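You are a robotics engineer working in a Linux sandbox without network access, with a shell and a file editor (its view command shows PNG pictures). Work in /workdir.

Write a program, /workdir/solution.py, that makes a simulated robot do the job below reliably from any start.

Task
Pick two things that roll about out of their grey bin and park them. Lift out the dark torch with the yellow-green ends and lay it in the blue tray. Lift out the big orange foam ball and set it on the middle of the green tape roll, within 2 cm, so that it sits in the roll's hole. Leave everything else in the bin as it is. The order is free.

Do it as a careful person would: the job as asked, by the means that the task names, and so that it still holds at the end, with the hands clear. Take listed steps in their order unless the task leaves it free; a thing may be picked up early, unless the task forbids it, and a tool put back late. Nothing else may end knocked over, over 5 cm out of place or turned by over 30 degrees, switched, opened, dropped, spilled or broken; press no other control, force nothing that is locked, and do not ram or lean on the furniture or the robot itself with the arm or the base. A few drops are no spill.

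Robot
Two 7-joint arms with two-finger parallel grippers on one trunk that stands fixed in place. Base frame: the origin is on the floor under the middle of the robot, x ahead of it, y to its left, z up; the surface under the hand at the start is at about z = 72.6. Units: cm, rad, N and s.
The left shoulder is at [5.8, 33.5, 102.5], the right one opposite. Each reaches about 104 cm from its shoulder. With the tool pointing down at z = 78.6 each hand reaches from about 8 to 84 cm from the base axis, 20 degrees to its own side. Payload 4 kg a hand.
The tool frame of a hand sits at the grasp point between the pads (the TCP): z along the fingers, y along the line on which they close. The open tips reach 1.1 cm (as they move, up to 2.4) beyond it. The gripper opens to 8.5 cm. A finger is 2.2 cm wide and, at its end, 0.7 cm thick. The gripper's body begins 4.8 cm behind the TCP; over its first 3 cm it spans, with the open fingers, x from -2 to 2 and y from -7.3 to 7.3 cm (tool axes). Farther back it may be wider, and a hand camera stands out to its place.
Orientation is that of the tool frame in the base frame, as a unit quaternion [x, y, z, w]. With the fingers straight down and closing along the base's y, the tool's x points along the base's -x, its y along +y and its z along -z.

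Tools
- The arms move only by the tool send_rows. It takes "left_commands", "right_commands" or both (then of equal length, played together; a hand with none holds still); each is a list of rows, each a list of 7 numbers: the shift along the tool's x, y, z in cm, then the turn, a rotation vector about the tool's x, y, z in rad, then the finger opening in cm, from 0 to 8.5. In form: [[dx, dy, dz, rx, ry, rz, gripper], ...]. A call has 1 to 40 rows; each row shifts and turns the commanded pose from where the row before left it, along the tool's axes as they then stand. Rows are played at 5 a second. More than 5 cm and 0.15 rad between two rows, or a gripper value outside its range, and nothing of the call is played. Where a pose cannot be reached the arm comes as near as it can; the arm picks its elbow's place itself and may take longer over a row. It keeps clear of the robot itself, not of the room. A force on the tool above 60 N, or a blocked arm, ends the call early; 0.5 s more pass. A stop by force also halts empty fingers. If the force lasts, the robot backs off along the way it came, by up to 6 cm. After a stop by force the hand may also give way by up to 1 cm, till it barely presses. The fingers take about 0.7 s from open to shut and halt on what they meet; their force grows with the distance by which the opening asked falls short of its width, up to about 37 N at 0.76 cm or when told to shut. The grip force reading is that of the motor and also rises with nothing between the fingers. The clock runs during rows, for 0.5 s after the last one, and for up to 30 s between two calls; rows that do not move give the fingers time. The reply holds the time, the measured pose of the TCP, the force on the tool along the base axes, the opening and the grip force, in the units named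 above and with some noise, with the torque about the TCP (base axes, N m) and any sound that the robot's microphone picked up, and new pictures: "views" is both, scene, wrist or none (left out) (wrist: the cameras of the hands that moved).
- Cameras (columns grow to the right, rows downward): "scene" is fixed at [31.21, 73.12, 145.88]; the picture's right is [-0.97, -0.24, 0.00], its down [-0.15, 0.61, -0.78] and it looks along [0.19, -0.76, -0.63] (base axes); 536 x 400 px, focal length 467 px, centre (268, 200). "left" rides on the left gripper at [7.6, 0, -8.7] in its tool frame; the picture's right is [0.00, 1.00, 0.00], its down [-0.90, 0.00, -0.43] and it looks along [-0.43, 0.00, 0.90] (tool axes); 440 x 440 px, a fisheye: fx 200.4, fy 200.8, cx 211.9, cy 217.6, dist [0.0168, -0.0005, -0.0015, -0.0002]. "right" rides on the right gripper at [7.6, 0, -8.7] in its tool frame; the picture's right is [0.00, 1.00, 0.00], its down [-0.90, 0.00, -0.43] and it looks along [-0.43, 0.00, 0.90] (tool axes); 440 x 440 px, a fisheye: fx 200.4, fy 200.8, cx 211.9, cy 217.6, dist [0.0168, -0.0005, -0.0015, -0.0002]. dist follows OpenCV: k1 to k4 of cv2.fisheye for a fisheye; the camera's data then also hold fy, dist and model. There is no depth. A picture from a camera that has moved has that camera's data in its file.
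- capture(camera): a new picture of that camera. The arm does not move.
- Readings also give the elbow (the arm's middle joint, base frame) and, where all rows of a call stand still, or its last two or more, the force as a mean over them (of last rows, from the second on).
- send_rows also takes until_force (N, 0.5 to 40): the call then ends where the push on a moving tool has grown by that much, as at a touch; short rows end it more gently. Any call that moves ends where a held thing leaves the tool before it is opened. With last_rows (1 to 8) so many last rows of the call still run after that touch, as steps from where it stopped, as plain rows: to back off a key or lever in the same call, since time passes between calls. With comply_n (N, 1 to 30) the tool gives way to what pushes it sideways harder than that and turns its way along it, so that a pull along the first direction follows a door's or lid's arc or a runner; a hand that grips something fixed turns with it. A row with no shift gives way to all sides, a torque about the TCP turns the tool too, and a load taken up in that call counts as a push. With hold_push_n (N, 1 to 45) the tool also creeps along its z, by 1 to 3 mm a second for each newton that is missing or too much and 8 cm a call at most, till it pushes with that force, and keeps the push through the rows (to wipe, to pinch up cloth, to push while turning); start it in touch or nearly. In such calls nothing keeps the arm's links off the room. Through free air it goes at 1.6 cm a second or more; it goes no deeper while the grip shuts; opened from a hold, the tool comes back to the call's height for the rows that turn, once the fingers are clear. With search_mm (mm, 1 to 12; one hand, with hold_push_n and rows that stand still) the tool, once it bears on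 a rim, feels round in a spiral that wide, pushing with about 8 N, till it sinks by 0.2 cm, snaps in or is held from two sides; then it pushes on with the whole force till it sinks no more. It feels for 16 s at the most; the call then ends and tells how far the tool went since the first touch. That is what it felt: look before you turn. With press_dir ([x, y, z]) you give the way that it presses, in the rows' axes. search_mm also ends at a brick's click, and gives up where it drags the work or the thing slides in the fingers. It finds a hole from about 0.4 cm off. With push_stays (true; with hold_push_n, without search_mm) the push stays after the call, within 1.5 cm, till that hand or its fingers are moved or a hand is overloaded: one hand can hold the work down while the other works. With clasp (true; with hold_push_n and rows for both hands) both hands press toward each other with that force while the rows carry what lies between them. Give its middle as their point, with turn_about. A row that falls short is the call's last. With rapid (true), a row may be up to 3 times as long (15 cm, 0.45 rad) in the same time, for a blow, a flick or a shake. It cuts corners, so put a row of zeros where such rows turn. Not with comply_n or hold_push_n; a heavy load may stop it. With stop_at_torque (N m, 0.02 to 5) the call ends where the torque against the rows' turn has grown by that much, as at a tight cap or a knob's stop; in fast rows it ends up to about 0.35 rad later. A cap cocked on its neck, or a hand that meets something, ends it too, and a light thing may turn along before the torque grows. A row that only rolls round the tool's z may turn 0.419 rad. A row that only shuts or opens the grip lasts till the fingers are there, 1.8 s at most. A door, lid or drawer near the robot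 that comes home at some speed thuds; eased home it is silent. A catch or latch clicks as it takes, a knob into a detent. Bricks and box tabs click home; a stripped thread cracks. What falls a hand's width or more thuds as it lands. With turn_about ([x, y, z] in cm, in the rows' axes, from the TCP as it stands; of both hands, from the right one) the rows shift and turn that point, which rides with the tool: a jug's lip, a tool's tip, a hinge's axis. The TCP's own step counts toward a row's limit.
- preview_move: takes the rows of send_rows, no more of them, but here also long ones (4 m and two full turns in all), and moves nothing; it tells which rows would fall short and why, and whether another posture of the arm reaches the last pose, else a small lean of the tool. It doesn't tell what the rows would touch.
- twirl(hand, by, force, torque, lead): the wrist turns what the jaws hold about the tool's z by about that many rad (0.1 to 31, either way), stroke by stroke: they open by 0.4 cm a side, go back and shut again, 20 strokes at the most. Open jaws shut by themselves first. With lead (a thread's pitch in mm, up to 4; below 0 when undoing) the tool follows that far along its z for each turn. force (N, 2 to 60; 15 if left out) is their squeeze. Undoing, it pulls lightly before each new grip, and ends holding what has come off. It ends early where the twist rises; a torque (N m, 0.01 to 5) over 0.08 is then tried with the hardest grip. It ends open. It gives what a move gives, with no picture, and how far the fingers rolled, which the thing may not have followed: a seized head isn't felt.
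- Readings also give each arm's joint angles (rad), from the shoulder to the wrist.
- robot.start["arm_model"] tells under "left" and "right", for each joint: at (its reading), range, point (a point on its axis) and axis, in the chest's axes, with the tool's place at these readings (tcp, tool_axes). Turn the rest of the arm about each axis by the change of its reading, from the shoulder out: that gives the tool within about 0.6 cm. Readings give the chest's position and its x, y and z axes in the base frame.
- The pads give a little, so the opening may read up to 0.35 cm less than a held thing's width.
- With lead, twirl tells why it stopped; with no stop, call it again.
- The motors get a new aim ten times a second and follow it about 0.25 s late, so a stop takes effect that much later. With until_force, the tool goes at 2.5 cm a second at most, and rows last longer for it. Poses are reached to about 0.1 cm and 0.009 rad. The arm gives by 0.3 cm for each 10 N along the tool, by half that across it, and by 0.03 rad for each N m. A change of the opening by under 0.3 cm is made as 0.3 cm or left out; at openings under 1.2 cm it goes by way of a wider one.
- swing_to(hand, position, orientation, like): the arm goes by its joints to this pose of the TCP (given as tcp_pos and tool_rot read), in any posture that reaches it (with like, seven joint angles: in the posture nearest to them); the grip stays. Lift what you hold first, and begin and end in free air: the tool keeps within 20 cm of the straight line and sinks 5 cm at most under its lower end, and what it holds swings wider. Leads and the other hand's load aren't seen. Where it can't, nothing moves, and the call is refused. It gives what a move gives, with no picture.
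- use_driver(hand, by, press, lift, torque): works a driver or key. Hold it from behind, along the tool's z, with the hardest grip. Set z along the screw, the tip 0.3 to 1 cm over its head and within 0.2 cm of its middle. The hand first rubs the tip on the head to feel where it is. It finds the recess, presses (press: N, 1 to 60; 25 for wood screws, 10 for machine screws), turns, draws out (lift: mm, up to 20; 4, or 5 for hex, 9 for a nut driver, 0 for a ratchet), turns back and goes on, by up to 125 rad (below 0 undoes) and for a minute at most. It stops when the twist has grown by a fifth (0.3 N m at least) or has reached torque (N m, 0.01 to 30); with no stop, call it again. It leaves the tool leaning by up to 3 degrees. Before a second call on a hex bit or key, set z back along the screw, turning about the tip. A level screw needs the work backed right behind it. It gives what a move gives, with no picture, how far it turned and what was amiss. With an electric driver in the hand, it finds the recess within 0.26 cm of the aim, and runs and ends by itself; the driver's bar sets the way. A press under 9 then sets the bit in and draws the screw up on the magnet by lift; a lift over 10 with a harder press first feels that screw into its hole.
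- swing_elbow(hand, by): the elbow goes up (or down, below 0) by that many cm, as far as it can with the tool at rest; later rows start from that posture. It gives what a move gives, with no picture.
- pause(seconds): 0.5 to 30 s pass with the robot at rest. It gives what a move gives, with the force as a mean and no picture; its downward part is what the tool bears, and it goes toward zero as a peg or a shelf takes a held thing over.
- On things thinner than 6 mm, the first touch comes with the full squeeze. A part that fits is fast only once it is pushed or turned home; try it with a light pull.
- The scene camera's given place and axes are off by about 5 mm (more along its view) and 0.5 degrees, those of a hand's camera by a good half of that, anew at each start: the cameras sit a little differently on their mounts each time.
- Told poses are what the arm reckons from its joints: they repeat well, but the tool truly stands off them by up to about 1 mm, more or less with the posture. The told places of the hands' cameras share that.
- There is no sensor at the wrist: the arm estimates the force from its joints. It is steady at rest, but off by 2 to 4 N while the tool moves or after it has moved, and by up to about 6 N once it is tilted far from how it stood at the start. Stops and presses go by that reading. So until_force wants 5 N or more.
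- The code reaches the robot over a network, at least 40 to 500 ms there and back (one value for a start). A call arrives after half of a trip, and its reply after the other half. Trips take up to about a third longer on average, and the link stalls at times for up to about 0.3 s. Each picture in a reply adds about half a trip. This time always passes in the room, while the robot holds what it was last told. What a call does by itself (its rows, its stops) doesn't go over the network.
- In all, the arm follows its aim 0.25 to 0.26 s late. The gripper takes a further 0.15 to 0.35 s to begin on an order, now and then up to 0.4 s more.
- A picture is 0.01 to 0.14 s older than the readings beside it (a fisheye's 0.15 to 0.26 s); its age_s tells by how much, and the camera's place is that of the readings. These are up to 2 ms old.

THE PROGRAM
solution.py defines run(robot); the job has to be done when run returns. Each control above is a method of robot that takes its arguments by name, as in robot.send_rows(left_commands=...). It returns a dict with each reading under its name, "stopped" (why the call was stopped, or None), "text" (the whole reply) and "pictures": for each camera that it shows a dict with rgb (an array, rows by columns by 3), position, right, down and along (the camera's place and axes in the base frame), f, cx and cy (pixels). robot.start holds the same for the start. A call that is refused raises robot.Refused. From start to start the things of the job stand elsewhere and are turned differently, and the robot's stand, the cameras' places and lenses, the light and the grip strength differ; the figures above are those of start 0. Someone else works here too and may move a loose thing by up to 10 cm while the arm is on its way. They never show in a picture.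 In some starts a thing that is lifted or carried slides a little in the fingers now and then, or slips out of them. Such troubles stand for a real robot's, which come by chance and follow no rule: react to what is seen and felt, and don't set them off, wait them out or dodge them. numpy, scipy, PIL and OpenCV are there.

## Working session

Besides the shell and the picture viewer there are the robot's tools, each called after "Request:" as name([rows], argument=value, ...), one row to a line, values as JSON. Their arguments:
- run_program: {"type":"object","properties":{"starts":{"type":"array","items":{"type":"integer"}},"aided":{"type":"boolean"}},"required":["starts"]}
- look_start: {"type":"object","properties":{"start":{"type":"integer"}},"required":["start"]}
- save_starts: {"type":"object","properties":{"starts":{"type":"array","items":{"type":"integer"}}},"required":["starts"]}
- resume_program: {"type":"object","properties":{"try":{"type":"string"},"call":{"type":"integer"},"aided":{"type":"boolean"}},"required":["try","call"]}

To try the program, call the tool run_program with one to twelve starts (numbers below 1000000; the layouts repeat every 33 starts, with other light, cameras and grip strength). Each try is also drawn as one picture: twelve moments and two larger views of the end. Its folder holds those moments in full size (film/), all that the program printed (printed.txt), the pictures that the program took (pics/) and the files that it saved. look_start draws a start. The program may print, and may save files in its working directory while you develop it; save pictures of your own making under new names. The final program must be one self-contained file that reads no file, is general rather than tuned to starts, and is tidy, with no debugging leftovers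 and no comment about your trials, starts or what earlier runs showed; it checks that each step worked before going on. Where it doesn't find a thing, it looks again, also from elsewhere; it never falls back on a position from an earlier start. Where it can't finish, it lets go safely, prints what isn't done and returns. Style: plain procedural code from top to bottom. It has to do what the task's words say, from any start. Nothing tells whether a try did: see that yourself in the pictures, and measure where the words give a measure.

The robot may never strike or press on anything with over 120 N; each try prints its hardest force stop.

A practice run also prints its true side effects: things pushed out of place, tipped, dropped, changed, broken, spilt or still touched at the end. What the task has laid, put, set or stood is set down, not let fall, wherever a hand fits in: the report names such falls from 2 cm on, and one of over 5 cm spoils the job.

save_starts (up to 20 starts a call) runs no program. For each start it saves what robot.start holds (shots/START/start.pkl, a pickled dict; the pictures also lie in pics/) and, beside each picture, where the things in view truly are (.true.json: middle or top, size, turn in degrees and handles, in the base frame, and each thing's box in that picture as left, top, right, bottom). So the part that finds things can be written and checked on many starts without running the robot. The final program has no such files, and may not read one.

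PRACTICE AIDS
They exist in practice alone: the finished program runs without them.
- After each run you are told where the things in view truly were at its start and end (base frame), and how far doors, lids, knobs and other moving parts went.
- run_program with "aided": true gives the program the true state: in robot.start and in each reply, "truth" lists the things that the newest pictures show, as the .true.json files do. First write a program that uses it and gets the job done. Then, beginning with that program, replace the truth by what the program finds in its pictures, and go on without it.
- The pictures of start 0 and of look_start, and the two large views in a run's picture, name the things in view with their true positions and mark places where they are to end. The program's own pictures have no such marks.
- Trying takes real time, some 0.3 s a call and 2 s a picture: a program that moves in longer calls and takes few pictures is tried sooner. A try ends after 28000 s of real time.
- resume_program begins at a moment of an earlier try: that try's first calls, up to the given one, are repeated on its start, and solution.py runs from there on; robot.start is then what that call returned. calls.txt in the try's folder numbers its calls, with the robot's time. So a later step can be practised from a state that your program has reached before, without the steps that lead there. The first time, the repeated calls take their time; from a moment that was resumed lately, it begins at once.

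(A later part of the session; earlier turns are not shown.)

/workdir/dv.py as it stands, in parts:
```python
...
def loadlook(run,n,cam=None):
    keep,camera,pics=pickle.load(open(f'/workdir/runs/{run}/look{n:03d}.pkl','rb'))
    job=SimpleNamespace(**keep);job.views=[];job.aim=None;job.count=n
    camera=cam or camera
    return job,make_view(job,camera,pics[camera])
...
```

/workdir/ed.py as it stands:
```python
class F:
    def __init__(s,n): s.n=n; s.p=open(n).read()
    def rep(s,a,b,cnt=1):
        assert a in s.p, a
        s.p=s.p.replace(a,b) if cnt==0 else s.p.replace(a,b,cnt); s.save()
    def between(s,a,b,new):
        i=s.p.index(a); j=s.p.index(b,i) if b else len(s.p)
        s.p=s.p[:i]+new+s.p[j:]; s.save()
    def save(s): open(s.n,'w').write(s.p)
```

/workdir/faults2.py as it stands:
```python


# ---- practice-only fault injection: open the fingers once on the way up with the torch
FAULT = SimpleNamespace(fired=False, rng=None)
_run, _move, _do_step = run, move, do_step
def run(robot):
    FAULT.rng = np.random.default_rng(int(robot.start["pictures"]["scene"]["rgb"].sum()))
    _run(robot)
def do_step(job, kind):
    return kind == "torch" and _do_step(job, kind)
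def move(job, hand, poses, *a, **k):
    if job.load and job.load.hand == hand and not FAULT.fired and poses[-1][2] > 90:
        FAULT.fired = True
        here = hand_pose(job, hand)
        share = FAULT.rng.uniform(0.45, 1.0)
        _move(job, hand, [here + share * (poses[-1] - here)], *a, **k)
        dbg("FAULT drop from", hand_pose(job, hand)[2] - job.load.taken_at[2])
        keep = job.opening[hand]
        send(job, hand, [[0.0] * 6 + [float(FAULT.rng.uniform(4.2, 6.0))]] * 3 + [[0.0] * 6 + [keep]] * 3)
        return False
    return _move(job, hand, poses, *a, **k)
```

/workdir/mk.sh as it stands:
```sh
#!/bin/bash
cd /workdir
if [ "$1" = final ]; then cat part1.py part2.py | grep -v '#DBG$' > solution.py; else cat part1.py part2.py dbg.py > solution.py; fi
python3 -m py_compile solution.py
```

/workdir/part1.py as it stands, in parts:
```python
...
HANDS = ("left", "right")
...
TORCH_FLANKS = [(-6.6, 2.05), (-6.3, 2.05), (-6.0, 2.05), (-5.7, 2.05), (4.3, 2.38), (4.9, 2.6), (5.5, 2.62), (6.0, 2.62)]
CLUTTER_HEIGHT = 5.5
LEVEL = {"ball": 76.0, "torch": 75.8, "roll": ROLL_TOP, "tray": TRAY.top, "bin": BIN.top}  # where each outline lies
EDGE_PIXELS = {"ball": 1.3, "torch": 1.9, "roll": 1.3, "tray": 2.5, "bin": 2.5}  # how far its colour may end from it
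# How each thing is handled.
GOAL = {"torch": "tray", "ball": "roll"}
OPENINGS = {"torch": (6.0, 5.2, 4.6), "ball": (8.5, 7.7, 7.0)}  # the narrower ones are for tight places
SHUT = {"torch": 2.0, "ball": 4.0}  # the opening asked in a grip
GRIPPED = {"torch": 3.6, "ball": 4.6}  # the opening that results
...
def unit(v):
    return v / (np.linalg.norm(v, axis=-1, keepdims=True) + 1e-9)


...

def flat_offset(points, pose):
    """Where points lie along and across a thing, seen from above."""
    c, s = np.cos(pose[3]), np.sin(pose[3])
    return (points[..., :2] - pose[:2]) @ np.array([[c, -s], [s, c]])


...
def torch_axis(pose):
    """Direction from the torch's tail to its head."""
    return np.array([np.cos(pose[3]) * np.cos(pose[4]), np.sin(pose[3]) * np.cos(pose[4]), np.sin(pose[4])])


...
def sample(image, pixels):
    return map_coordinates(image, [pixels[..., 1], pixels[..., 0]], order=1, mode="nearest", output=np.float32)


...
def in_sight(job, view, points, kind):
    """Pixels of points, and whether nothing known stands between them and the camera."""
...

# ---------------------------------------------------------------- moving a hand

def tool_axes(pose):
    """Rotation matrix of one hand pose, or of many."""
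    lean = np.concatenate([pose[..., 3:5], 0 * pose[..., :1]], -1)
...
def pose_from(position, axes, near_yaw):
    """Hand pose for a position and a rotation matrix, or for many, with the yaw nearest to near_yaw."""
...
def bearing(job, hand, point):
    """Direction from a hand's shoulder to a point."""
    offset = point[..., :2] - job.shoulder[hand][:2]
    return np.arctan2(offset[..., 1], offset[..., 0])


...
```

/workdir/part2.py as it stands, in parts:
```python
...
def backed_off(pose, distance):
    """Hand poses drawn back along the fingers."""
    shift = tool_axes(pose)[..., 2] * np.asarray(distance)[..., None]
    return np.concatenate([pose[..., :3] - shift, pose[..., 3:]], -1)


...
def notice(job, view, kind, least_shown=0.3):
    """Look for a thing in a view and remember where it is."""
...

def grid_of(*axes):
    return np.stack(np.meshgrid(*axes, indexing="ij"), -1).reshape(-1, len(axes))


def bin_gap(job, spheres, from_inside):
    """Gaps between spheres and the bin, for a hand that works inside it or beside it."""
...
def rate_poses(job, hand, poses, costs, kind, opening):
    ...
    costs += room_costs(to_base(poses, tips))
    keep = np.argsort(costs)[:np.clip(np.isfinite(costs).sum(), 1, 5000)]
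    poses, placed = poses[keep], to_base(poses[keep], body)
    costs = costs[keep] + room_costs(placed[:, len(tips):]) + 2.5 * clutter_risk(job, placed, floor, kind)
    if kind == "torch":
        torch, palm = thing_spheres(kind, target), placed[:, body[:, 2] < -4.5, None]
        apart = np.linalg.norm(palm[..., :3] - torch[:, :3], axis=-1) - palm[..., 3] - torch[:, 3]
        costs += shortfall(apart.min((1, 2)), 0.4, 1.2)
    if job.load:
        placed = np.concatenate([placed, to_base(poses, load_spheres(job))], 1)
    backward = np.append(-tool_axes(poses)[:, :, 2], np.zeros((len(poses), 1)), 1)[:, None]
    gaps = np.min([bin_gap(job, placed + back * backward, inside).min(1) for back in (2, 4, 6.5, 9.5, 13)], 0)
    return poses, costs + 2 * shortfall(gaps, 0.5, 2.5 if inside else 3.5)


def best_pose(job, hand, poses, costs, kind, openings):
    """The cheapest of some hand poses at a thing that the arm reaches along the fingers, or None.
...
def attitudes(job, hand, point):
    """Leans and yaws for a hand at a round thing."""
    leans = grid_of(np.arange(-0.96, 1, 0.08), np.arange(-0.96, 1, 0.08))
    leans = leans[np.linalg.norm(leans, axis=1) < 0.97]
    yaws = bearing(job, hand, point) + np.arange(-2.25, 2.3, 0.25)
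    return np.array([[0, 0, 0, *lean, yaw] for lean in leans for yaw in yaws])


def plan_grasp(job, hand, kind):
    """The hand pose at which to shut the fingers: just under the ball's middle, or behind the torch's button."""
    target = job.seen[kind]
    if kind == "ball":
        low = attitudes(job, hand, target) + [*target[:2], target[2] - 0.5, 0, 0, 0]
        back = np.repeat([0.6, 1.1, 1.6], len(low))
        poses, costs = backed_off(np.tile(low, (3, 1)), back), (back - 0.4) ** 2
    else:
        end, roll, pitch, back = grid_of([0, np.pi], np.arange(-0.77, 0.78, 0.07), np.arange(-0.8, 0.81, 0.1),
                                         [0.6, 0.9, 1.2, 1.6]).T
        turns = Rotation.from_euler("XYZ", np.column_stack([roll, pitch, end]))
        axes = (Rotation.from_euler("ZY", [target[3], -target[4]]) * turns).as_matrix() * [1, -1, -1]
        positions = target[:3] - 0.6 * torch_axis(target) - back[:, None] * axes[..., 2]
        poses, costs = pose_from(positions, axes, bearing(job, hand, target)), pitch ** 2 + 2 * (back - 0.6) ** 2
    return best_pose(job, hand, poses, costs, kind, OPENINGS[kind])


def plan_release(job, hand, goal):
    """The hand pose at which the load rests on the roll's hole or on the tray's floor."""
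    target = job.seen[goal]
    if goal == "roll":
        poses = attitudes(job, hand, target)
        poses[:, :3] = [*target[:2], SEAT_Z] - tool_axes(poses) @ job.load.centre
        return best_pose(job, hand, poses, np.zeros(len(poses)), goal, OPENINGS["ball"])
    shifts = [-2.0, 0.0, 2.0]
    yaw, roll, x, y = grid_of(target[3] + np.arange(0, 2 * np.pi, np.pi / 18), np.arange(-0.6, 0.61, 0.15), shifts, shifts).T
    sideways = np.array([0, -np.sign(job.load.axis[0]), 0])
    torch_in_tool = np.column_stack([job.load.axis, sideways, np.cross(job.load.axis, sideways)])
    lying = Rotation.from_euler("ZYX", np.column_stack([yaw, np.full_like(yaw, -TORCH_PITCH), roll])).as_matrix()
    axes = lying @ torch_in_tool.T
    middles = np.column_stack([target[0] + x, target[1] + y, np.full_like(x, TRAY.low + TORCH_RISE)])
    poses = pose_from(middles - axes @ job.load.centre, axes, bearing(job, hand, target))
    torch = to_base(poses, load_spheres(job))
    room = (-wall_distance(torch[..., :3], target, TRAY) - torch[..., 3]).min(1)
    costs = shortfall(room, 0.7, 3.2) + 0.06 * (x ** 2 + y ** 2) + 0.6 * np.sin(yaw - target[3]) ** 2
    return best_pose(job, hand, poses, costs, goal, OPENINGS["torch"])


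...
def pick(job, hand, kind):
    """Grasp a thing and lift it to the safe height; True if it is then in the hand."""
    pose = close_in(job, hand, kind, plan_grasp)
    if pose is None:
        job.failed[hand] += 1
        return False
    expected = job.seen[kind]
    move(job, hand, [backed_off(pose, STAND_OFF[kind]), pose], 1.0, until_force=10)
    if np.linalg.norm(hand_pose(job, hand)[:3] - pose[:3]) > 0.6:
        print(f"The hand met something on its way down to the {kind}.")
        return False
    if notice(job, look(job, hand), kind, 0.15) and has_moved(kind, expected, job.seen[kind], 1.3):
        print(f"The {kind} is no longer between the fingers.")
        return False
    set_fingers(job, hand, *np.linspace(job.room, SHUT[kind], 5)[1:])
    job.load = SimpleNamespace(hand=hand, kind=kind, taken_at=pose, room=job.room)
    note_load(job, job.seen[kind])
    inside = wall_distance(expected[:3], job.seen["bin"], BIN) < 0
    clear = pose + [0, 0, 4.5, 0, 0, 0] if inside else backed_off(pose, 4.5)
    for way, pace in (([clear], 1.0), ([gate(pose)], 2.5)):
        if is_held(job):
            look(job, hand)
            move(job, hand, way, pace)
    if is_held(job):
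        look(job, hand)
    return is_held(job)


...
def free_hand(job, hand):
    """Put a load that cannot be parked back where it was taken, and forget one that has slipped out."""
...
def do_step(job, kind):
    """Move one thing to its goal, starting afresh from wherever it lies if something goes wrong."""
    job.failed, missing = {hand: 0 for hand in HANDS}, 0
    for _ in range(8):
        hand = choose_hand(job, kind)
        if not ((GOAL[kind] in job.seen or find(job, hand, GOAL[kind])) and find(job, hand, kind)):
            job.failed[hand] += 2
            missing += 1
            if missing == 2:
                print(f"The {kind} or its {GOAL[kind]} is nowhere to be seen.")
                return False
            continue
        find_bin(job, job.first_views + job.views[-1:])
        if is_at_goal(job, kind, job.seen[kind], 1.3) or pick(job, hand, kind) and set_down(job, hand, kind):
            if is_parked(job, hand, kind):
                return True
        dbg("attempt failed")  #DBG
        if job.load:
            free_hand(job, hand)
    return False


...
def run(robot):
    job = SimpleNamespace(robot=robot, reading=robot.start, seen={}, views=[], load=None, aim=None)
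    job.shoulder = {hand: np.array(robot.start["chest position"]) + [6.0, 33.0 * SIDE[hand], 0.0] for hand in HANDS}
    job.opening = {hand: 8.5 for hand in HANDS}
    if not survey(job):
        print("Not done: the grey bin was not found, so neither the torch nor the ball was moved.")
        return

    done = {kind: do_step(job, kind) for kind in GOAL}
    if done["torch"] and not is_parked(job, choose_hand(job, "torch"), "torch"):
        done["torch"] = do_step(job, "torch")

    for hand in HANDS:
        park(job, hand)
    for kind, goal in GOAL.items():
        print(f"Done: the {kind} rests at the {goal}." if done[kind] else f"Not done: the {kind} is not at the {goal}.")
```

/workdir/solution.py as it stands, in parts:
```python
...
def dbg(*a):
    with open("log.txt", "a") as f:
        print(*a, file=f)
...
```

```bash
cd /workdir && cp part1.py part1_v2.py && cp part2.py part2_v2.py && python3 - <<'EOF'
from ed import F
f=F('part1.py')
f.rep('''CLUTTER_HEIGHT = 5.5
''','''BUTTON_AT, BUTTON_R, BUTTON_OUT = 2.0, 0.62, 2.0
BALANCE_AT, BEHIND_BUTTON_AT = 1.0, -0.6  # the two places along the torch at which it may be gripped
CLUTTER_HEIGHT = 5.5
''')
f.rep('''def flat_offset(''','''def grid_of(*axes):
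    return np.stack(np.meshgrid(*axes, indexing="ij"), -1).reshape(-1, len(axes))


def flat_offset(''')
f.rep('''

# ---------------------------------------------------------------- moving a hand
''','''

def button_direction(job, view):
    """Direction from the torch's axis to its button, which shows as a dark ring on the barrel, or None."""
    pose = job.seen["torch"]
    axis = torch_axis(pose)
    side = unit(np.cross([0, 0, 1.0], axis))
    up = np.cross(axis, side)
    along, roll = grid_of(BUTTON_AT + np.linspace(-0.3, 0.3, 7), np.linspace(-0.8, 0.8, 33)).T
    circle = np.outer(BUTTON_R + np.array([-0.3, 0.0, 0.3]), np.exp(2j * np.pi * np.arange(20) / 20))[..., None]
    angle = roll + circle.imag / BUTTON_OUT
    outward = np.cos(angle)[..., None] * up + np.sin(angle)[..., None] * side
    rings = pose[:3] + (along + circle.real)[..., None] * axis + BUTTON_OUT * outward
    pixels, clear = in_sight(job, view, rings, "torch")
    inner, rim, outer = sample(np.log(cv2.GaussianBlur(view["rgb"].mean(-1), (0, 0), 0.6) + 5), pixels)
    darkness = np.clip(np.minimum(inner, outer) - rim, -0.03, 0.1).mean(0) * clear.all((0, 1))
    best = roll[darkness.argmax()]
    dbg("   button", best, darkness.max())  #DBG
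    return np.cos(best) * up + np.sin(best) * side if darkness.max() > 0.012 else None


# ---------------------------------------------------------------- moving a hand
''')
f.rep('''GOAL = {"torch": "tray", "ball": "roll"}
''','''GOAL = {"torch": "tray", "ball": "roll"}
WHERE = {"torch": "in the blue tray", "ball": "in the hole of the green tape roll"}
''')
f=F('part2.py')
f.rep('''def grid_of(*axes):
    return np.stack(np.meshgrid(*axes, indexing="ij"), -1).reshape(-1, len(axes))


''','')
f.between('def plan_grasp','def plan_release','''def ball_grasps(job, hand):
    """Hand poses that take the ball just under its middle, and their costs."""
    ball = job.seen["ball"]
    low = attitudes(job, hand, ball) + [*ball[:2], ball[2] - 0.5, 0, 0, 0]
    back = np.repeat([0.6, 1.1, 1.6], len(low))
    return backed_off(np.tile(low, (3, 1)), back), (back - 0.4) ** 2


def torch_grasps(job, hand):
    """Hand poses that take the torch by its barrel, and their costs.

    Its balance point lies beside the button, so it is taken there only if the button is seen clear of the pads.
    """
    torch, button = job.seen["torch"], button_direction(job, job.views[-1])
    end, roll, pitch, back, along = grid_of([0, np.pi], np.linspace(-0.77, 0.77, 23), np.linspace(-0.8, 0.8, 17),
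                                            [0.6, 0.9, 1.2, 1.6], [BALANCE_AT, BEHIND_BUTTON_AT]).T
    turns = Rotation.from_euler("XYZ", np.column_stack([roll, pitch, end]))
    axes = (Rotation.from_euler("ZY", [torch[3], -torch[4]]) * turns).as_matrix() * [1, -1, -1]
    positions = torch[:3] + along[:, None] * torch_axis(torch) - back[:, None] * axes[..., 2]
    costs = pitch ** 2 + 2 * (back - 0.6 - 0.4 * min(job.bumps, 2)) ** 2 + 0.6 * (BALANCE_AT - along)
    safe = (along == BEHIND_BUTTON_AT) | (button is not None and np.abs(axes[..., 1] @ button) < 0.48)
    return pose_from(positions, axes, bearing(job, hand, torch))[safe], costs[safe]


def plan_grasp(job, hand, kind):
    """The hand pose at which to shut the fingers. They open less each time they have met something on the way."""
    poses, costs = (ball_grasps if kind == "ball" else torch_grasps)(job, hand)
    return best_pose(job, hand, poses, costs, kind, OPENINGS[kind][min(job.bumps, 2):])


''')
f.rep('''        print(f"The hand met something on its way down to the {kind}.")
''','''        print(f"The hand met something on its way down to the {kind}.")
        job.bumps += 1
''')
f.rep('''    job.failed, missing = {hand: 0 for hand in HANDS}, 0
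    for _ in range(8):
''','''    job.failed, job.bumps, missing = {hand: 0 for hand in HANDS}, 0, 0
    for _ in range(8):
''')
f.rep('''        if job.load:
            free_hand(job, hand)
    return False
''','''        if job.load:
            free_hand(job, hand)
        if job.bumps == 4:
            break
    return False
''')
f.rep('''    for kind, goal in GOAL.items():
        print(f"Done: the {kind} rests at the {goal}." if done[kind] else f"Not done: the {kind} is not at the {goal}.")
''','''    for kind, where in WHERE.items():
        print(f"Done: the {kind} is {where}." if done[kind] else f"Not done: the {kind} is not {where}.")
''')
EOF
./mk.sh && python3 - <<'EOF'
from dv import *
import solution as S, time
S.dbg=lambda *a: print(*a)
S.can_follow=lambda *a: True
for r,n in (('011_start33',1),('011_start33',2),('011_start41',2),('013_start106',8),('013_start110',8),('013_start116',8),('013_start102',8)):
    job,v=loadlook(r,n); notice(job,v,'torch'); job.views=[v]; job.bumps=0
    t=time.time();p=plan_grasp(job,'left','torch'); print(r,n,(p[:3]-job.seen['torch'][:3])@torch_axis(job.seen['torch']),time.time()-t)
EOF
cat faults2.py >> solution.py
```

```text
   #1 left torch [70.8  18.24 75.3  -0.07  0.04] (1.0, 1.0, 1.0) truth [70.7, 18.0, 75.3] -4.0
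   button -0.35000000000000003 0.0061063888
   plan torch [70.16 18.22 76.17  0.07 -0.04 -0.07] cost 1.45 opening 6.0 reach 65.2
011_start33 1 -0.6000000000000011 0.08101987838745117
   #2 left torch [70.77 18.19 75.3  -0.07  0.04] (1.0, 1.0, 1.0) truth [70.7, 18.0, 75.3] -4.0
   button -0.35000000000000003 0.032692857
   plan torch [71.64 18.13 76.23 -0.01 -0.14 -0.07] cost 0.39 opening 6.0 reach 63.2
011_start33 2 0.9101499250178564 0.15890097618103027
   #2 left torch [66.15 17.62 75.31 -0.06  0.04] (1.0, 1.0, 1.0) truth [65.7, 18.0, 75.3] -4.0
   button -0.35000000000000003 0.01623002
   plan torch [67.11 17.56 76.25 -0.   -0.04 -0.06] cost 0.22 opening 6.0 reach 62.0
011_start41 2 0.9999999999999949 0.19450139999389648
   #8 left torch [70.07 19.44 75.3  -0.11  0.04] (1.0, 1.0, 1.0) truth [69.9, 19.7, 75.3] -6.0
   button 0.55 -0.0054122666
   plan torch [69.44 19.51 76.18 -0.   -0.04 -0.11] cost 1.21 opening 6.0 reach 63.8
013_start106 8 -0.6000000000000048 0.19373202323913574
   #8 left torch [82.39 18.23 75.3  -3.07  0.04] (1.0, 0.97, 1.0) truth [82.4, 18.2, 76.6] -175.0
   button -0.5 -0.005343999
   plan torch [82.68 18.25 76.12  0.03 -0.36  0.07] cost 5.90 opening 6.0 reach 67.7
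013_start110 8 -0.24952349192221185 0.19729089736938477
   #8 left torch [83.55 18.47 75.3   2.88  0.04] (1.0, 1.0, 1.0) truth [83.8, 18.4, 76.0] 166.0
   button 0.6000000000000001 -0.009255844
   plan torch [83.7  18.35 76.4  -0.03 -0.37 -0.28] cost 6.31 opening 6.0 reach 68.1
013_start116 8 -0.1326979892296142 0.23407959938049316
   #8 left torch [69.57 17.07 75.3   0.05  0.04] (1.0, 1.0, 1.0) truth [69.2, 16.8, 75.3] 3.0
   button 0.3500000000000001 0.01259481
   plan torch [70.53 17.12 76.24  0.   -0.04  0.05] cost 0.25 opening 6.0 reach 65.4
013_start102 8 0.9999999999999979 0.2060565948486328
```

```bash
cd /workdir && python3 - <<'EOF'
from ed import F
f=F('part2.py')
f.rep('''    positions = torch[:3] + along[:, None] * torch_axis(torch) - back[:, None] * axes[..., 2]
''','''    slant = 1.1 * (1 / np.cos(pitch) - 1)  # a slanted pad reaches this much farther along the barrel
    positions = torch[:3] + (along - slant)[:, None] * torch_axis(torch) - back[:, None] * axes[..., 2]
''')
EOF
./mk.sh; cat faults2.py >> solution.py
```

```text
(no output)
```

Request:
run_program(starts=[110,112,116,119,132,134,136,138,140,142], aided=true)

```text
start 110: the program ran to its end; ended at 99 s after 61 calls; force stops 0; side effects: block blue was pushed out of place; picture: runs/015_start110/film.png
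truly, at the start (base frame, cm): torch middle [65.7, 18.0, 75.3], turned -4.0 degrees; sorting tray middle [34.9, 8.5, 74.0], turned 173.0 degrees; big foam ball middle [75.9, -15.3, 76.3], turned 85.0 degrees; insulating tape middle [24.4, -19.2, 72.9], turned -124.0 degrees; pill bottle lid middle [53.3, 9.5, 77.7], turned 110.0 degrees; toy block middle [53.4, 18.2, 74.5], turned -62.0 degrees; pill bottle middle [53.3, 9.5, 75.5], turned 110.0 degrees; torch button middle [67.8, 17.2, 77.3], slid to -0.0 (shut 0.0, open 0.2); stacking cup middle [57.0, -13.0, 75.1], turned -90.0 degrees; sleeved eraser middle [61.5, -1.5, 73.6], turned -40.0 degrees; long toy block middle [67.5, -14.5, 74.5], turned -75.0 degrees; small eraser middle [78.4, 20.3, 73.7], turned -86.0 degrees; small pale toy block middle [81.7, 20.1, 74.3], turned -82.0 degrees; tape measure middle [81.6, 11.9, 74.9], turned -10.0 degrees; long toy block middle [53.0, -49.0, 73.5], turned -65.0 degrees; marker cap middle [73.9, -7.2, 73.9], turned 158.0 degrees
truly, at the end (base frame, cm): torch middle [34.9, 8.5, 74.7], turned -67.0 degrees; sorting tray middle [34.9, 8.5, 74.0], turned 173.0 degrees; big foam ball middle [75.9, -15.3, 76.3], turned 85.0 degrees; insulating tape middle [24.4, -19.2, 72.9], turned -124.0 degrees; clip box middle [50.5, -57.2, 73.3], turned -10.0 degrees; long toy block middle [53.0, -49.0, 73.5], turned -65.0 degrees; kitchen scale tare button middle [51.4, -77.0, 73.9], slid to -0.0 (shut 0.0, open 0.2); kitchen scale middle [60.0, -71.5, 72.9], turned -90.0 degrees; checker board middle [67.5, -50.0, 72.5], turned -86.0 degrees
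truly, parts that move: torch button slides from 0 (shut) to 2 (open) mm: -0 at the start, -0 to -0 on the way, -0 at the end; kitchen scale tare button slides from 0 (shut) to 2 (open) mm: -0 at the start, -0 to -0 on the way, -0 at the end; tape measure tab slides from 0 (shut) to 110 (open) mm: -0 at the start, -0 to -0 on the way, -0 at the end; peg jaw turns from 0 (shut) to 22 (open) degrees: -0 at the start, -0 to -0 on the way, -0 at the end
The torch is not in the fingers.
Done: the torch is in the blue tray.
Not done: the ball is not in the hole of the green tape roll.

start 112: the program ran to its end; ended at 101 s after 61 calls; force stops 0; side effects: none; picture: runs/015_start112/film.png
truly, at the start (base frame, cm): torch middle [65.7, 23.0, 75.3], turned -4.0 degrees; sorting tray middle [37.2, 23.7, 74.0], turned -1.0 degrees; big foam ball middle [83.4, -12.1, 76.3], turned 67.0 degrees; insulating tape middle [37.0, -7.8, 72.9], turned -27.0 degrees; pill bottle lid middle [53.3, 14.5, 77.7], turned 110.0 degrees; toy block middle [53.4, 23.2, 74.5], turned -62.0 degrees; pill bottle middle [53.3, 14.5, 75.5], turned 110.0 degrees; torch button middle [67.8, 22.2, 77.3], slid to -0.0 (shut 0.0, open 0.2); stacking cup middle [57.0, -8.0, 75.1], turned -90.0 degrees; sleeved eraser middle [61.5, 3.5, 73.6], turned -40.0 degrees; long toy block middle [67.5, -9.5, 74.5], turned -75.0 degrees; small eraser middle [78.4, 25.3, 73.7], turned -86.0 degrees
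truly, at the end (base frame, cm): torch middle [35.4, 23.9, 74.7], turned -92.0 degrees; sorting tray middle [37.3, 23.7, 74.0], turned -1.0 degrees; big foam ball middle [83.4, -12.1, 76.3], turned 67.0 degrees; insulating tape middle [37.0, -7.8, 72.9], turned -27.0 degrees; clip box middle [50.5, -52.2, 73.3], turned -10.0 degrees; long toy block middle [53.0, -44.0, 73.5], turned -65.0 degrees; kitchen scale tare button middle [51.4, -72.0, 73.9], slid to -0.0 (shut 0.0, open 0.2); kitchen scale middle [60.0, -66.5, 72.9], turned -90.0 degrees; torch button middle [34.7, 21.7, 76.7], slid to -0.0 (shut 0.0, open 0.2); checker board middle [67.5, -45.0, 72.5], turned -86.0 degrees; toy block middle [53.4, 23.2, 74.5], turned -62.0 degrees
truly, parts that move: torch button slides from 0 (shut) to 2 (open) mm: -0 at the start, -0 to -0 on the way, -0 at the end; kitchen scale tare button slides from 0 (shut) to 2 (open) mm: -0 at the start, -0 to -0 on the way, -0 at the end; tape measure tab slides from 0 (shut) to 110 (open) mm: -0 at the start, -0 to -0 on the way, -0 at the end; peg jaw turns from 0 (shut) to 22 (open) degrees: -0 at the start, -0 to -0 on the way, -0 at the end
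The torch is not in the fingers.
Done: the torch is in the blue tray.
Not done: the ball is not in the hole of the green tape roll.

start 116: the program ran to its end; ended at 126 s after 78 calls; force stops 0; side effects: none; picture: runs/015_start116/film.png
truly, at the start (base frame, cm): torch middle [65.7, 18.0, 75.3], turned -4.0 degrees; sorting tray middle [35.3, 37.5, 74.0], turned -87.0 degrees; big foam ball middle [80.8, -15.7, 76.3], turned 155.0 degrees; insulating tape middle [38.6, -37.4, 72.9], turned 151.0 degrees; toy block middle [53.4, 18.2, 74.5], turned -62.0 degrees; pill bottle lid middle [53.3, 9.5, 77.7], turned 110.0 degrees; stacking cup middle [57.0, -13.0, 75.1], turned -90.0 degrees; pill bottle middle [53.3, 9.5, 75.5], turned 110.0 degrees; long toy block middle [67.5, -14.5, 74.5], turned -75.0 degrees; sleeved eraser middle [61.5, -1.5, 73.6], turned -40.0 degrees; marker cap middle [73.9, -7.2, 73.9], turned 158.0 degrees; small eraser middle [78.4, 20.3, 73.7], turned -86.0 degrees; marker middle [75.9, -2.5, 73.7], turned 158.0 degrees; small pale toy block middle [81.7, 20.1, 74.3], turned -82.0 degrees; long toy block middle [53.0, -49.0, 73.5], turned -65.0 degrees; tape measure middle [81.6, 11.9, 74.9], turned -10.0 degrees
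truly, at the end (base frame, cm): torch middle [35.3, 37.1, 74.7], turned -7.0 degrees; sorting tray middle [35.3, 37.5, 74.0], turned -87.0 degrees; big foam ball middle [80.8, -15.7, 76.3], turned 155.0 degrees; insulating tape middle [38.6, -37.4, 72.9], turned 151.0 degrees; clip box middle [50.5, -57.2, 73.3], turned -10.0 degrees; torch button middle [37.5, 36.2, 76.7], slid to -0.0 (shut 0.0, open 0.2); long toy block middle [53.0, -49.0, 73.5], turned -65.0 degrees; kitchen scale tare button middle [51.4, -77.0, 73.9], slid to -0.0 (shut 0.0, open 0.2); kitchen scale middle [60.0, -71.5, 72.9], turned -90.0 degrees; checker board middle [67.5, -50.0, 72.5], turned -86.0 degrees
truly, parts that move: kitchen scale tare button slides from 0 (shut) to 2 (open) mm: -0 at the start, -0 to -0 on the way, -0 at the end; tape measure tab slides from 0 (shut) to 110 (open) mm: -0 at the start, -0 to -0 on the way, -0 at the end; torch button slides from 0 (shut) to 2 (open) mm: -0 at the start, -0 to -0 on the way, -0 at the end; peg jaw turns from 0 (shut) to 22 (open) degrees: -0 at the start, -0 to -0 on the way, -0 at the end
The torch is not in the fingers.
The torch is not in the fingers.
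Done: the torch is in the blue tray.
Not done: the ball is not in the hole of the green tape roll.

start 119: the program ran to its end; ended at 132 s after 78 calls; force stops 0; side effects: none; picture: runs/015_start119/film.png
truly, at the start (base frame, cm): torch middle [65.7, 18.0, 75.3], turned -4.0 degrees; sorting tray middle [31.7, 2.4, 74.0], turned -21.0 degrees; big foam ball middle [85.1, -14.4, 76.3], turned 146.0 degrees; insulating tape middle [33.8, -31.0, 72.9], turned -157.0 degrees; pill bottle lid middle [53.3, 9.5, 77.7], turned 110.0 degrees; pill bottle middle [53.3, 9.5, 75.5], turned 110.0 degrees; toy block middle [53.4, 18.2, 74.5], turned -62.0 degrees; torch button middle [67.8, 17.2, 77.3], slid to -0.0 (shut 0.0, open 0.2); long toy block middle [53.0, -49.0, 73.5], turned -65.0 degrees; sleeved eraser middle [61.5, -1.5, 73.6], turned -40.0 degrees; stacking cup middle [57.0, -13.0, 75.1], turned -90.0 degrees; checker board middle [67.5, -50.0, 72.5], turned -86.0 degrees; clip box middle [50.5, -57.2, 73.3], turned -10.0 degrees; long toy block middle [67.5, -14.5, 74.5], turned -75.0 degrees; small eraser middle [78.4, 20.3, 73.7], turned -86.0 degrees; tape measure middle [81.6, 11.9, 74.9], turned -10.0 degrees
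truly, at the end (base frame, cm): torch middle [31.9, 2.4, 74.7], turned -101.0 degrees; sorting tray middle [31.7, 2.4, 74.0], turned -21.0 degrees; big foam ball middle [85.1, -14.4, 76.3], turned 146.0 degrees; insulating tape middle [33.8, -31.0, 72.9], turned -157.0 degrees; clip box middle [50.5, -57.2, 73.3], turned -10.0 degrees; long toy block middle [53.0, -49.0, 73.5], turned -65.0 degrees; kitchen scale tare button middle [51.4, -77.0, 73.9], slid to -0.0 (shut 0.0, open 0.2); kitchen scale middle [60.0, -71.5, 72.9], turned -90.0 degrees; checker board middle [67.5, -50.0, 72.5], turned -86.0 degrees
truly, parts that move: torch button slides from 0 (shut) to 2 (open) mm: -0 at the start, -0 to -0 on the way, -0 at the end; kitchen scale tare button slides from 0 (shut) to 2 (open) mm: -0 at the start, -0 to -0 on the way, -0 at the end; tape measure tab slides from 0 (shut) to 110 (open) mm: -0 at the start, -0 to -0 on the way, -0 at the end; peg jaw turns from 0 (shut) to 22 (open) degrees: -0 at the start, -0 to -0 on the way, -0 at the end
The torch is not in the fingers.
The torch is not in the fingers.
Done: the torch is in the blue tray.
Not done: the ball is not in the hole of the green tape roll.

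start 132: the program ran to its end; ended at 111 s after 61 calls; force stops 0; side effects: none; picture: runs/015_start132/film.png
truly, at the start (base frame, cm): torch middle [70.7, 18.0, 75.3], turned -4.0 degrees; sorting tray middle [34.3, 12.3, 74.0], turned -105.0 degrees; big foam ball middle [83.9, -18.1, 76.3], turned -6.0 degrees; insulating tape middle [42.6, -9.7, 72.9], turned -45.0 degrees; pill bottle lid middle [58.3, 9.5, 77.7], turned 110.0 degrees; toy block middle [58.4, 18.2, 74.5], turned -62.0 degrees; stacking cup middle [62.0, -13.0, 75.1], turned -90.0 degrees; pill bottle middle [58.3, 9.5, 75.5], turned 110.0 degrees; long toy block middle [72.5, -14.5, 74.5], turned -75.0 degrees; sleeved eraser middle [66.5, -1.5, 73.6], turned -40.0 degrees; long toy block middle [58.0, -49.0, 73.5], turned -65.0 degrees; marker cap middle [78.9, -7.2, 73.9], turned 158.0 degrees; small eraser middle [83.4, 20.3, 73.7], turned -86.0 degrees; marker middle [80.9, -2.5, 73.7], turned 158.0 degrees; tape measure middle [86.5, 11.9, 74.9], turned -10.0 degrees; small pale toy block middle [86.7, 20.1, 74.3], turned -82.0 degrees
truly, at the end (base frame, cm): torch middle [34.1, 12.2, 74.7], turned -24.0 degrees; sorting tray middle [34.3, 12.3, 74.0], turned -105.0 degrees; big foam ball middle [83.9, -18.1, 76.3], turned -6.0 degrees; insulating tape middle [42.6, -9.7, 72.9], turned -45.0 degrees; clip box middle [55.5, -57.2, 73.3], turned -10.0 degrees; long toy block middle [58.0, -49.0, 73.5], turned -65.0 degrees; kitchen scale tare button middle [56.4, -77.0, 73.9], slid to -0.0 (shut 0.0, open 0.2); kitchen scale middle [65.0, -71.5, 72.9], turned -90.0 degrees
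truly, parts that move: kitchen scale tare button slides from 0 (shut) to 2 (open) mm: -0 at the start, -0 to -0 on the way, -0 at the end; torch button slides from 0 (shut) to 2 (open) mm: -0 at the start, -0 to -0 on the way, -0 at the end; tape measure tab slides from 0 (shut) to 110 (open) mm: -0 at the start, -0 to -0 on the way, -0 at the end; peg jaw turns from 0 (shut) to 22 (open) degrees: -0 at the start, -0 to -0 on the way, -0 at the end
The torch is not in the fingers.
Done: the torch is in the blue tray.
Not done: the ball is not in the hole of the green tape roll.

start 134: the program ran to its end; ended at 97 s after 61 calls; force stops 0; side effects: none; picture: runs/015_start134/film.png
truly, at the start (base frame, cm): torch middle [70.7, 23.0, 75.3], turned -4.0 degrees; sorting tray middle [37.5, 15.7, 74.0], turned 11.0 degrees; big foam ball middle [89.2, -9.9, 76.3], turned 153.0 degrees; insulating tape middle [37.2, -19.4, 72.9], turned -43.0 degrees; stacking cup middle [62.0, -8.0, 75.1], turned -90.0 degrees; pill bottle lid middle [58.3, 14.5, 77.7], turned 110.0 degrees; toy block middle [58.4, 23.2, 74.5], turned -62.0 degrees; pill bottle middle [58.3, 14.5, 75.5], turned 110.0 degrees; long toy block middle [72.5, -9.5, 74.5], turned -75.0 degrees; sleeved eraser middle [66.5, 3.5, 73.6], turned -40.0 degrees; long toy block middle [58.0, -44.0, 73.5], turned -65.0 degrees; marker cap middle [78.9, -2.2, 73.9], turned 158.0 degrees; marker middle [80.9, 2.5, 73.7], turned 158.0 degrees; checker board middle [72.5, -45.0, 72.5], turned -86.0 degrees
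truly, at the end (base frame, cm): torch middle [37.6, 16.1, 74.7], turned -68.0 degrees; sorting tray middle [37.5, 15.6, 74.0], turned 11.0 degrees; big foam ball middle [89.2, -9.9, 76.3], turned 153.0 degrees; insulating tape middle [37.2, -19.4, 72.9], turned -43.0 degrees; clip box middle [55.5, -52.2, 73.3], turned -10.0 degrees; long toy block middle [58.0, -44.0, 73.5], turned -65.0 degrees; kitchen scale tare button middle [56.4, -72.0, 73.9], slid to -0.0 (shut 0.0, open 0.2); kitchen scale middle [65.0, -66.5, 72.9], turned -90.0 degrees
truly, parts that move: kitchen scale tare button slides from 0 (shut) to 2 (open) mm: -0 at the start, -0 to -0 on the way, -0 at the end; torch button slides from 0 (shut) to 2 (open) mm: -0 at the start, -0 to -0 on the way, -0 at the end; tape measure tab slides from 0 (shut) to 110 (open) mm: -0 at the start, -0 to -0 on the way, -0 at the end; peg jaw turns from 0 (shut) to 22 (open) degrees: -0 at the start, -0 to -0 on the way, -0 at the end
The torch is not in the fingers.
Done: the torch is in the blue tray.
Not done: the ball is not in the hole of the green tape roll.

start 136: the program ran to its end; ended at 103 s after 61 calls; force stops 0; side effects: none; picture: runs/015_start136/film.png
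truly, at the start (base frame, cm): torch middle [65.7, 18.0, 75.3], turned -4.0 degrees; sorting tray middle [32.5, 29.0, 74.0], turned 90.0 degrees; big foam ball middle [82.8, -17.2, 76.3], turned 31.0 degrees; insulating tape middle [27.6, -34.5, 72.9], turned 180.0 degrees; pill bottle lid middle [53.3, 9.5, 77.7], turned 110.0 degrees; toy block middle [53.4, 18.2, 74.5], turned -62.0 degrees; pill bottle middle [53.3, 9.5, 75.5], turned 110.0 degrees; stacking cup middle [57.0, -13.0, 75.1], turned -90.0 degrees; long toy block middle [67.5, -14.5, 74.5], turned -75.0 degrees; sleeved eraser middle [61.5, -1.5, 73.6], turned -40.0 degrees; long toy block middle [53.0, -49.0, 73.5], turned -65.0 degrees; small eraser middle [78.4, 20.3, 73.7], turned -86.0 degrees; tape measure middle [81.6, 11.9, 74.9], turned -10.0 degrees; small pale toy block middle [81.7, 20.1, 74.3], turned -82.0 degrees; marker cap middle [73.9, -7.2, 73.9], turned 158.0 degrees; marker middle [75.9, -2.5, 73.7], turned 158.0 degrees
truly, at the end (base frame, cm): torch middle [32.1, 29.3, 74.7], turned 40.0 degrees; sorting tray middle [32.5, 29.0, 74.0], turned 90.0 degrees; big foam ball middle [82.8, -17.2, 76.3], turned 31.0 degrees; insulating tape middle [27.6, -34.5, 72.9], turned 180.0 degrees; clip box middle [50.5, -57.2, 73.3], turned -10.0 degrees; long toy block middle [53.0, -49.0, 73.5], turned -65.0 degrees; kitchen scale tare button middle [51.4, -77.0, 73.9], slid to -0.0 (shut 0.0, open 0.2); kitchen scale middle [60.0, -71.5, 72.9], turned -90.0 degrees; checker board middle [67.5, -50.0, 72.5], turned -86.0 degrees
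truly, parts that move: kitchen scale tare button slides from 0 (shut) to 2 (open) mm: -0 at the start, -0 to -0 on the way, -0 at the end; torch button slides from 0 (shut) to 2 (open) mm: -0 at the start, -0 to -0 on the way, -0 at the end; tape measure tab slides from 0 (shut) to 110 (open) mm: -0 at the start, -0 to -0 on the way, -0 at the end; peg jaw turns from 0 (shut) to 22 (open) degrees: -0 at the start, -0 to -0 on the way, -0 at the end
The torch is not in the fingers.
Done: the torch is in the blue tray.
Not done: the ball is not in the hole of the green tape roll.

start 138: the program ran to its end; ended at 99 s after 61 calls; force stops 0; side effects: none; picture: runs/015_start138/film.png
truly, at the start (base frame, cm): torch middle [65.7, 23.0, 75.3], turned -4.0 degrees; sorting tray middle [32.7, 13.0, 74.0], turned 106.0 degrees; big foam ball middle [75.6, -12.3, 76.3], turned 29.0 degrees; insulating tape middle [28.8, -24.2, 72.9], turned 109.0 degrees; pill bottle lid middle [53.3, 14.5, 77.7], turned 110.0 degrees; pill bottle middle [53.3, 14.5, 75.5], turned 110.0 degrees; toy block middle [53.4, 23.2, 74.5], turned -62.0 degrees; torch button middle [67.8, 22.2, 77.3], slid to -0.0 (shut 0.0, open 0.2); stacking cup middle [57.0, -8.0, 75.1], turned -90.0 degrees; sleeved eraser middle [61.5, 3.5, 73.6], turned -40.0 degrees; long toy block middle [67.5, -9.5, 74.5], turned -75.0 degrees; long toy block middle [53.0, -44.0, 73.5], turned -65.0 degrees; marker middle [75.9, 2.5, 73.7], turned 158.0 degrees; small eraser middle [78.4, 25.3, 73.7], turned -86.0 degrees; tape measure middle [81.6, 16.9, 74.9], turned -10.0 degrees; marker cap middle [73.9, -2.2, 73.9], turned 158.0 degrees
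truly, at the end (base frame, cm): torch middle [32.5, 13.0, 74.7], turned 37.0 degrees; sorting tray middle [32.7, 13.0, 74.0], turned 106.0 degrees; big foam ball middle [75.6, -12.3, 76.3], turned 29.0 degrees; insulating tape middle [28.8, -24.2, 72.9], turned 109.0 degrees; clip box middle [50.5, -52.2, 73.3], turned -10.0 degrees; long toy block middle [53.0, -44.0, 73.5], turned -65.0 degrees; kitchen scale tare button middle [51.4, -72.0, 73.9], slid to -0.0 (shut 0.0, open 0.2); kitchen scale middle [60.0, -66.5, 72.9], turned -90.0 degrees; checker board middle [67.5, -45.0, 72.5], turned -86.0 degrees; toy block middle [52.8, 22.7, 74.5], turned -68.0 degrees
truly, parts that move: torch button slides from 0 (shut) to 2 (open) mm: -0 at the start, -0 to -0 on the way, -0 at the end; kitchen scale tare button slides from 0 (shut) to 2 (open) mm: -0 at the start, -0 to -0 on the way, -0 at the end; tape measure tab slides from 0 (shut) to 110 (open) mm: -0 at the start, -0 to -0 on the way, -0 at the end; peg jaw turns from 0 (shut) to 22 (open) degrees: -0 at the start, -0 to -0 on the way, -0 at the end
The torch is not in the fingers.
Done: the torch is in the blue tray.
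Not done: the ball is not in the hole of the green tape roll.

start 140: the program ran to its end; ended at 174 s after 95 calls; force stops 0; side effects: none; picture: runs/015_start140/film.png
truly, at the start (base frame, cm): torch middle [65.7, 18.0, 75.3], turned -4.0 degrees; sorting tray middle [30.6, 6.9, 74.0], turned -21.0 degrees; big foam ball middle [75.9, -16.4, 76.3], turned 108.0 degrees; insulating tape middle [37.4, -22.9, 72.9], turned -105.0 degrees; stacking cup middle [57.0, -13.0, 75.1], turned -90.0 degrees; pill bottle lid middle [53.3, 9.5, 77.7], turned 110.0 degrees; toy block middle [53.4, 18.2, 74.5], turned -62.0 degrees; long toy block middle [67.5, -14.5, 74.5], turned -75.0 degrees; pill bottle middle [53.3, 9.5, 75.5], turned 110.0 degrees; sleeved eraser middle [61.5, -1.5, 73.6], turned -40.0 degrees; marker cap middle [73.9, -7.2, 73.9], turned 158.0 degrees; long toy block middle [53.0, -49.0, 73.5], turned -65.0 degrees; marker middle [75.9, -2.5, 73.7], turned 158.0 degrees; small eraser middle [78.4, 20.3, 73.7], turned -86.0 degrees; checker board middle [67.5, -50.0, 72.5], turned -86.0 degrees; small pale toy block middle [81.7, 20.1, 74.3], turned -82.0 degrees
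truly, at the end (base frame, cm): torch middle [30.6, 7.1, 74.7], turned -91.0 degrees; sorting tray middle [30.6, 6.9, 74.0], turned -21.0 degrees; big foam ball middle [75.9, -16.4, 76.3], turned 108.0 degrees; insulating tape middle [37.4, -22.9, 72.9], turned -105.0 degrees; clip box middle [50.5, -57.2, 73.3], turned -10.0 degrees; long toy block middle [53.0, -49.0, 73.5], turned -65.0 degrees; kitchen scale tare button middle [51.4, -77.0, 73.9], slid to -0.0 (shut 0.0, open 0.2); kitchen scale middle [60.0, -71.5, 72.9], turned -90.0 degrees; checker board middle [67.5, -50.0, 72.5], turned -86.0 degrees
truly, parts that move: kitchen scale tare button slides from 0 (shut) to 2 (open) mm: -0 at the start, -0 to -0 on the way, -0 at the end; torch button slides from 0 (shut) to 2 (open) mm: -0 at the start, -0 to -0 on the way, -0 at the end; tape measure tab slides from 0 (shut) to 110 (open) mm: -0 at the start, -0 to -0 on the way, -0 at the end; peg jaw turns from 0 (shut) to 22 (open) degrees: -0 at the start, -0 to -0 on the way, -0 at the end
The torch is not in the fingers.
The torch is not in the fingers.
The torch is not in the fingers.
Done: the torch is in the blue tray.
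Not done: the ball is not in the hole of the green tape roll.

start 142: the program ran to its end; ended at 536 s after 285 calls; force stops 0; side effects: torch button was changed; picture: runs/015_start142/film.png
truly, at the start (base frame, cm): torch middle [65.7, 18.0, 75.3], turned -4.0 degrees; sorting tray middle [31.1, 36.8, 74.0], turned -7.0 degrees; big foam ball middle [83.6, -15.1, 76.3], turned 132.0 degrees; insulating tape middle [34.4, 4.8, 72.9], turned 7.0 degrees; toy block middle [53.4, 18.2, 74.5], turned -62.0 degrees; pill bottle lid middle [53.3, 9.5, 77.7], turned 110.0 degrees; pill bottle middle [53.3, 9.5, 75.5], turned 110.0 degrees; stacking cup middle [57.0, -13.0, 75.1], turned -90.0 degrees; small eraser middle [78.4, 20.3, 73.7], turned -86.0 degrees; sleeved eraser middle [61.5, -1.5, 73.6], turned -40.0 degrees; small pale toy block middle [81.7, 20.1, 74.3], turned -82.0 degrees
truly, at the end (base frame, cm): torch middle [31.0, 37.0, 74.7], turned 53.0 degrees; sorting tray middle [30.8, 36.7, 74.0], turned -7.0 degrees; big foam ball middle [83.6, -15.1, 76.3], turned 132.0 degrees; insulating tape middle [34.4, 4.8, 72.9], turned 7.0 degrees; clip box middle [50.5, -57.2, 73.3], turned -10.0 degrees; long toy block middle [53.0, -49.0, 73.5], turned -65.0 degrees; kitchen scale tare button middle [51.4, -77.0, 73.9], slid to -0.0 (shut 0.0, open 0.2); kitchen scale middle [60.0, -71.5, 72.9], turned -90.0 degrees; checker board middle [67.5, -50.0, 72.5], turned -86.0 degrees
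truly, parts that move: kitchen scale tare button slides from 0 (shut) to 2 (open) mm: -0 at the start, -0 to -0 on the way, -0 at the end; tape measure tab slides from 0 (shut) to 110 (open) mm: -0 at the start, -0 to -0 on the way, -0 at the end; torch button slides from 0 (shut) to 2 (open) mm: -0 at the start, -0 to 2.1 on the way, -0 at the end; peg jaw turns from 0 (shut) to 22 (open) degrees: -0 at the start, -0 to -0 on the way, -0 at the end
The torch is not in the fingers.
The torch is not in the fingers.
Done: the torch is in the blue tray.
Not done: the ball is not in the hole of the green tape roll.
```

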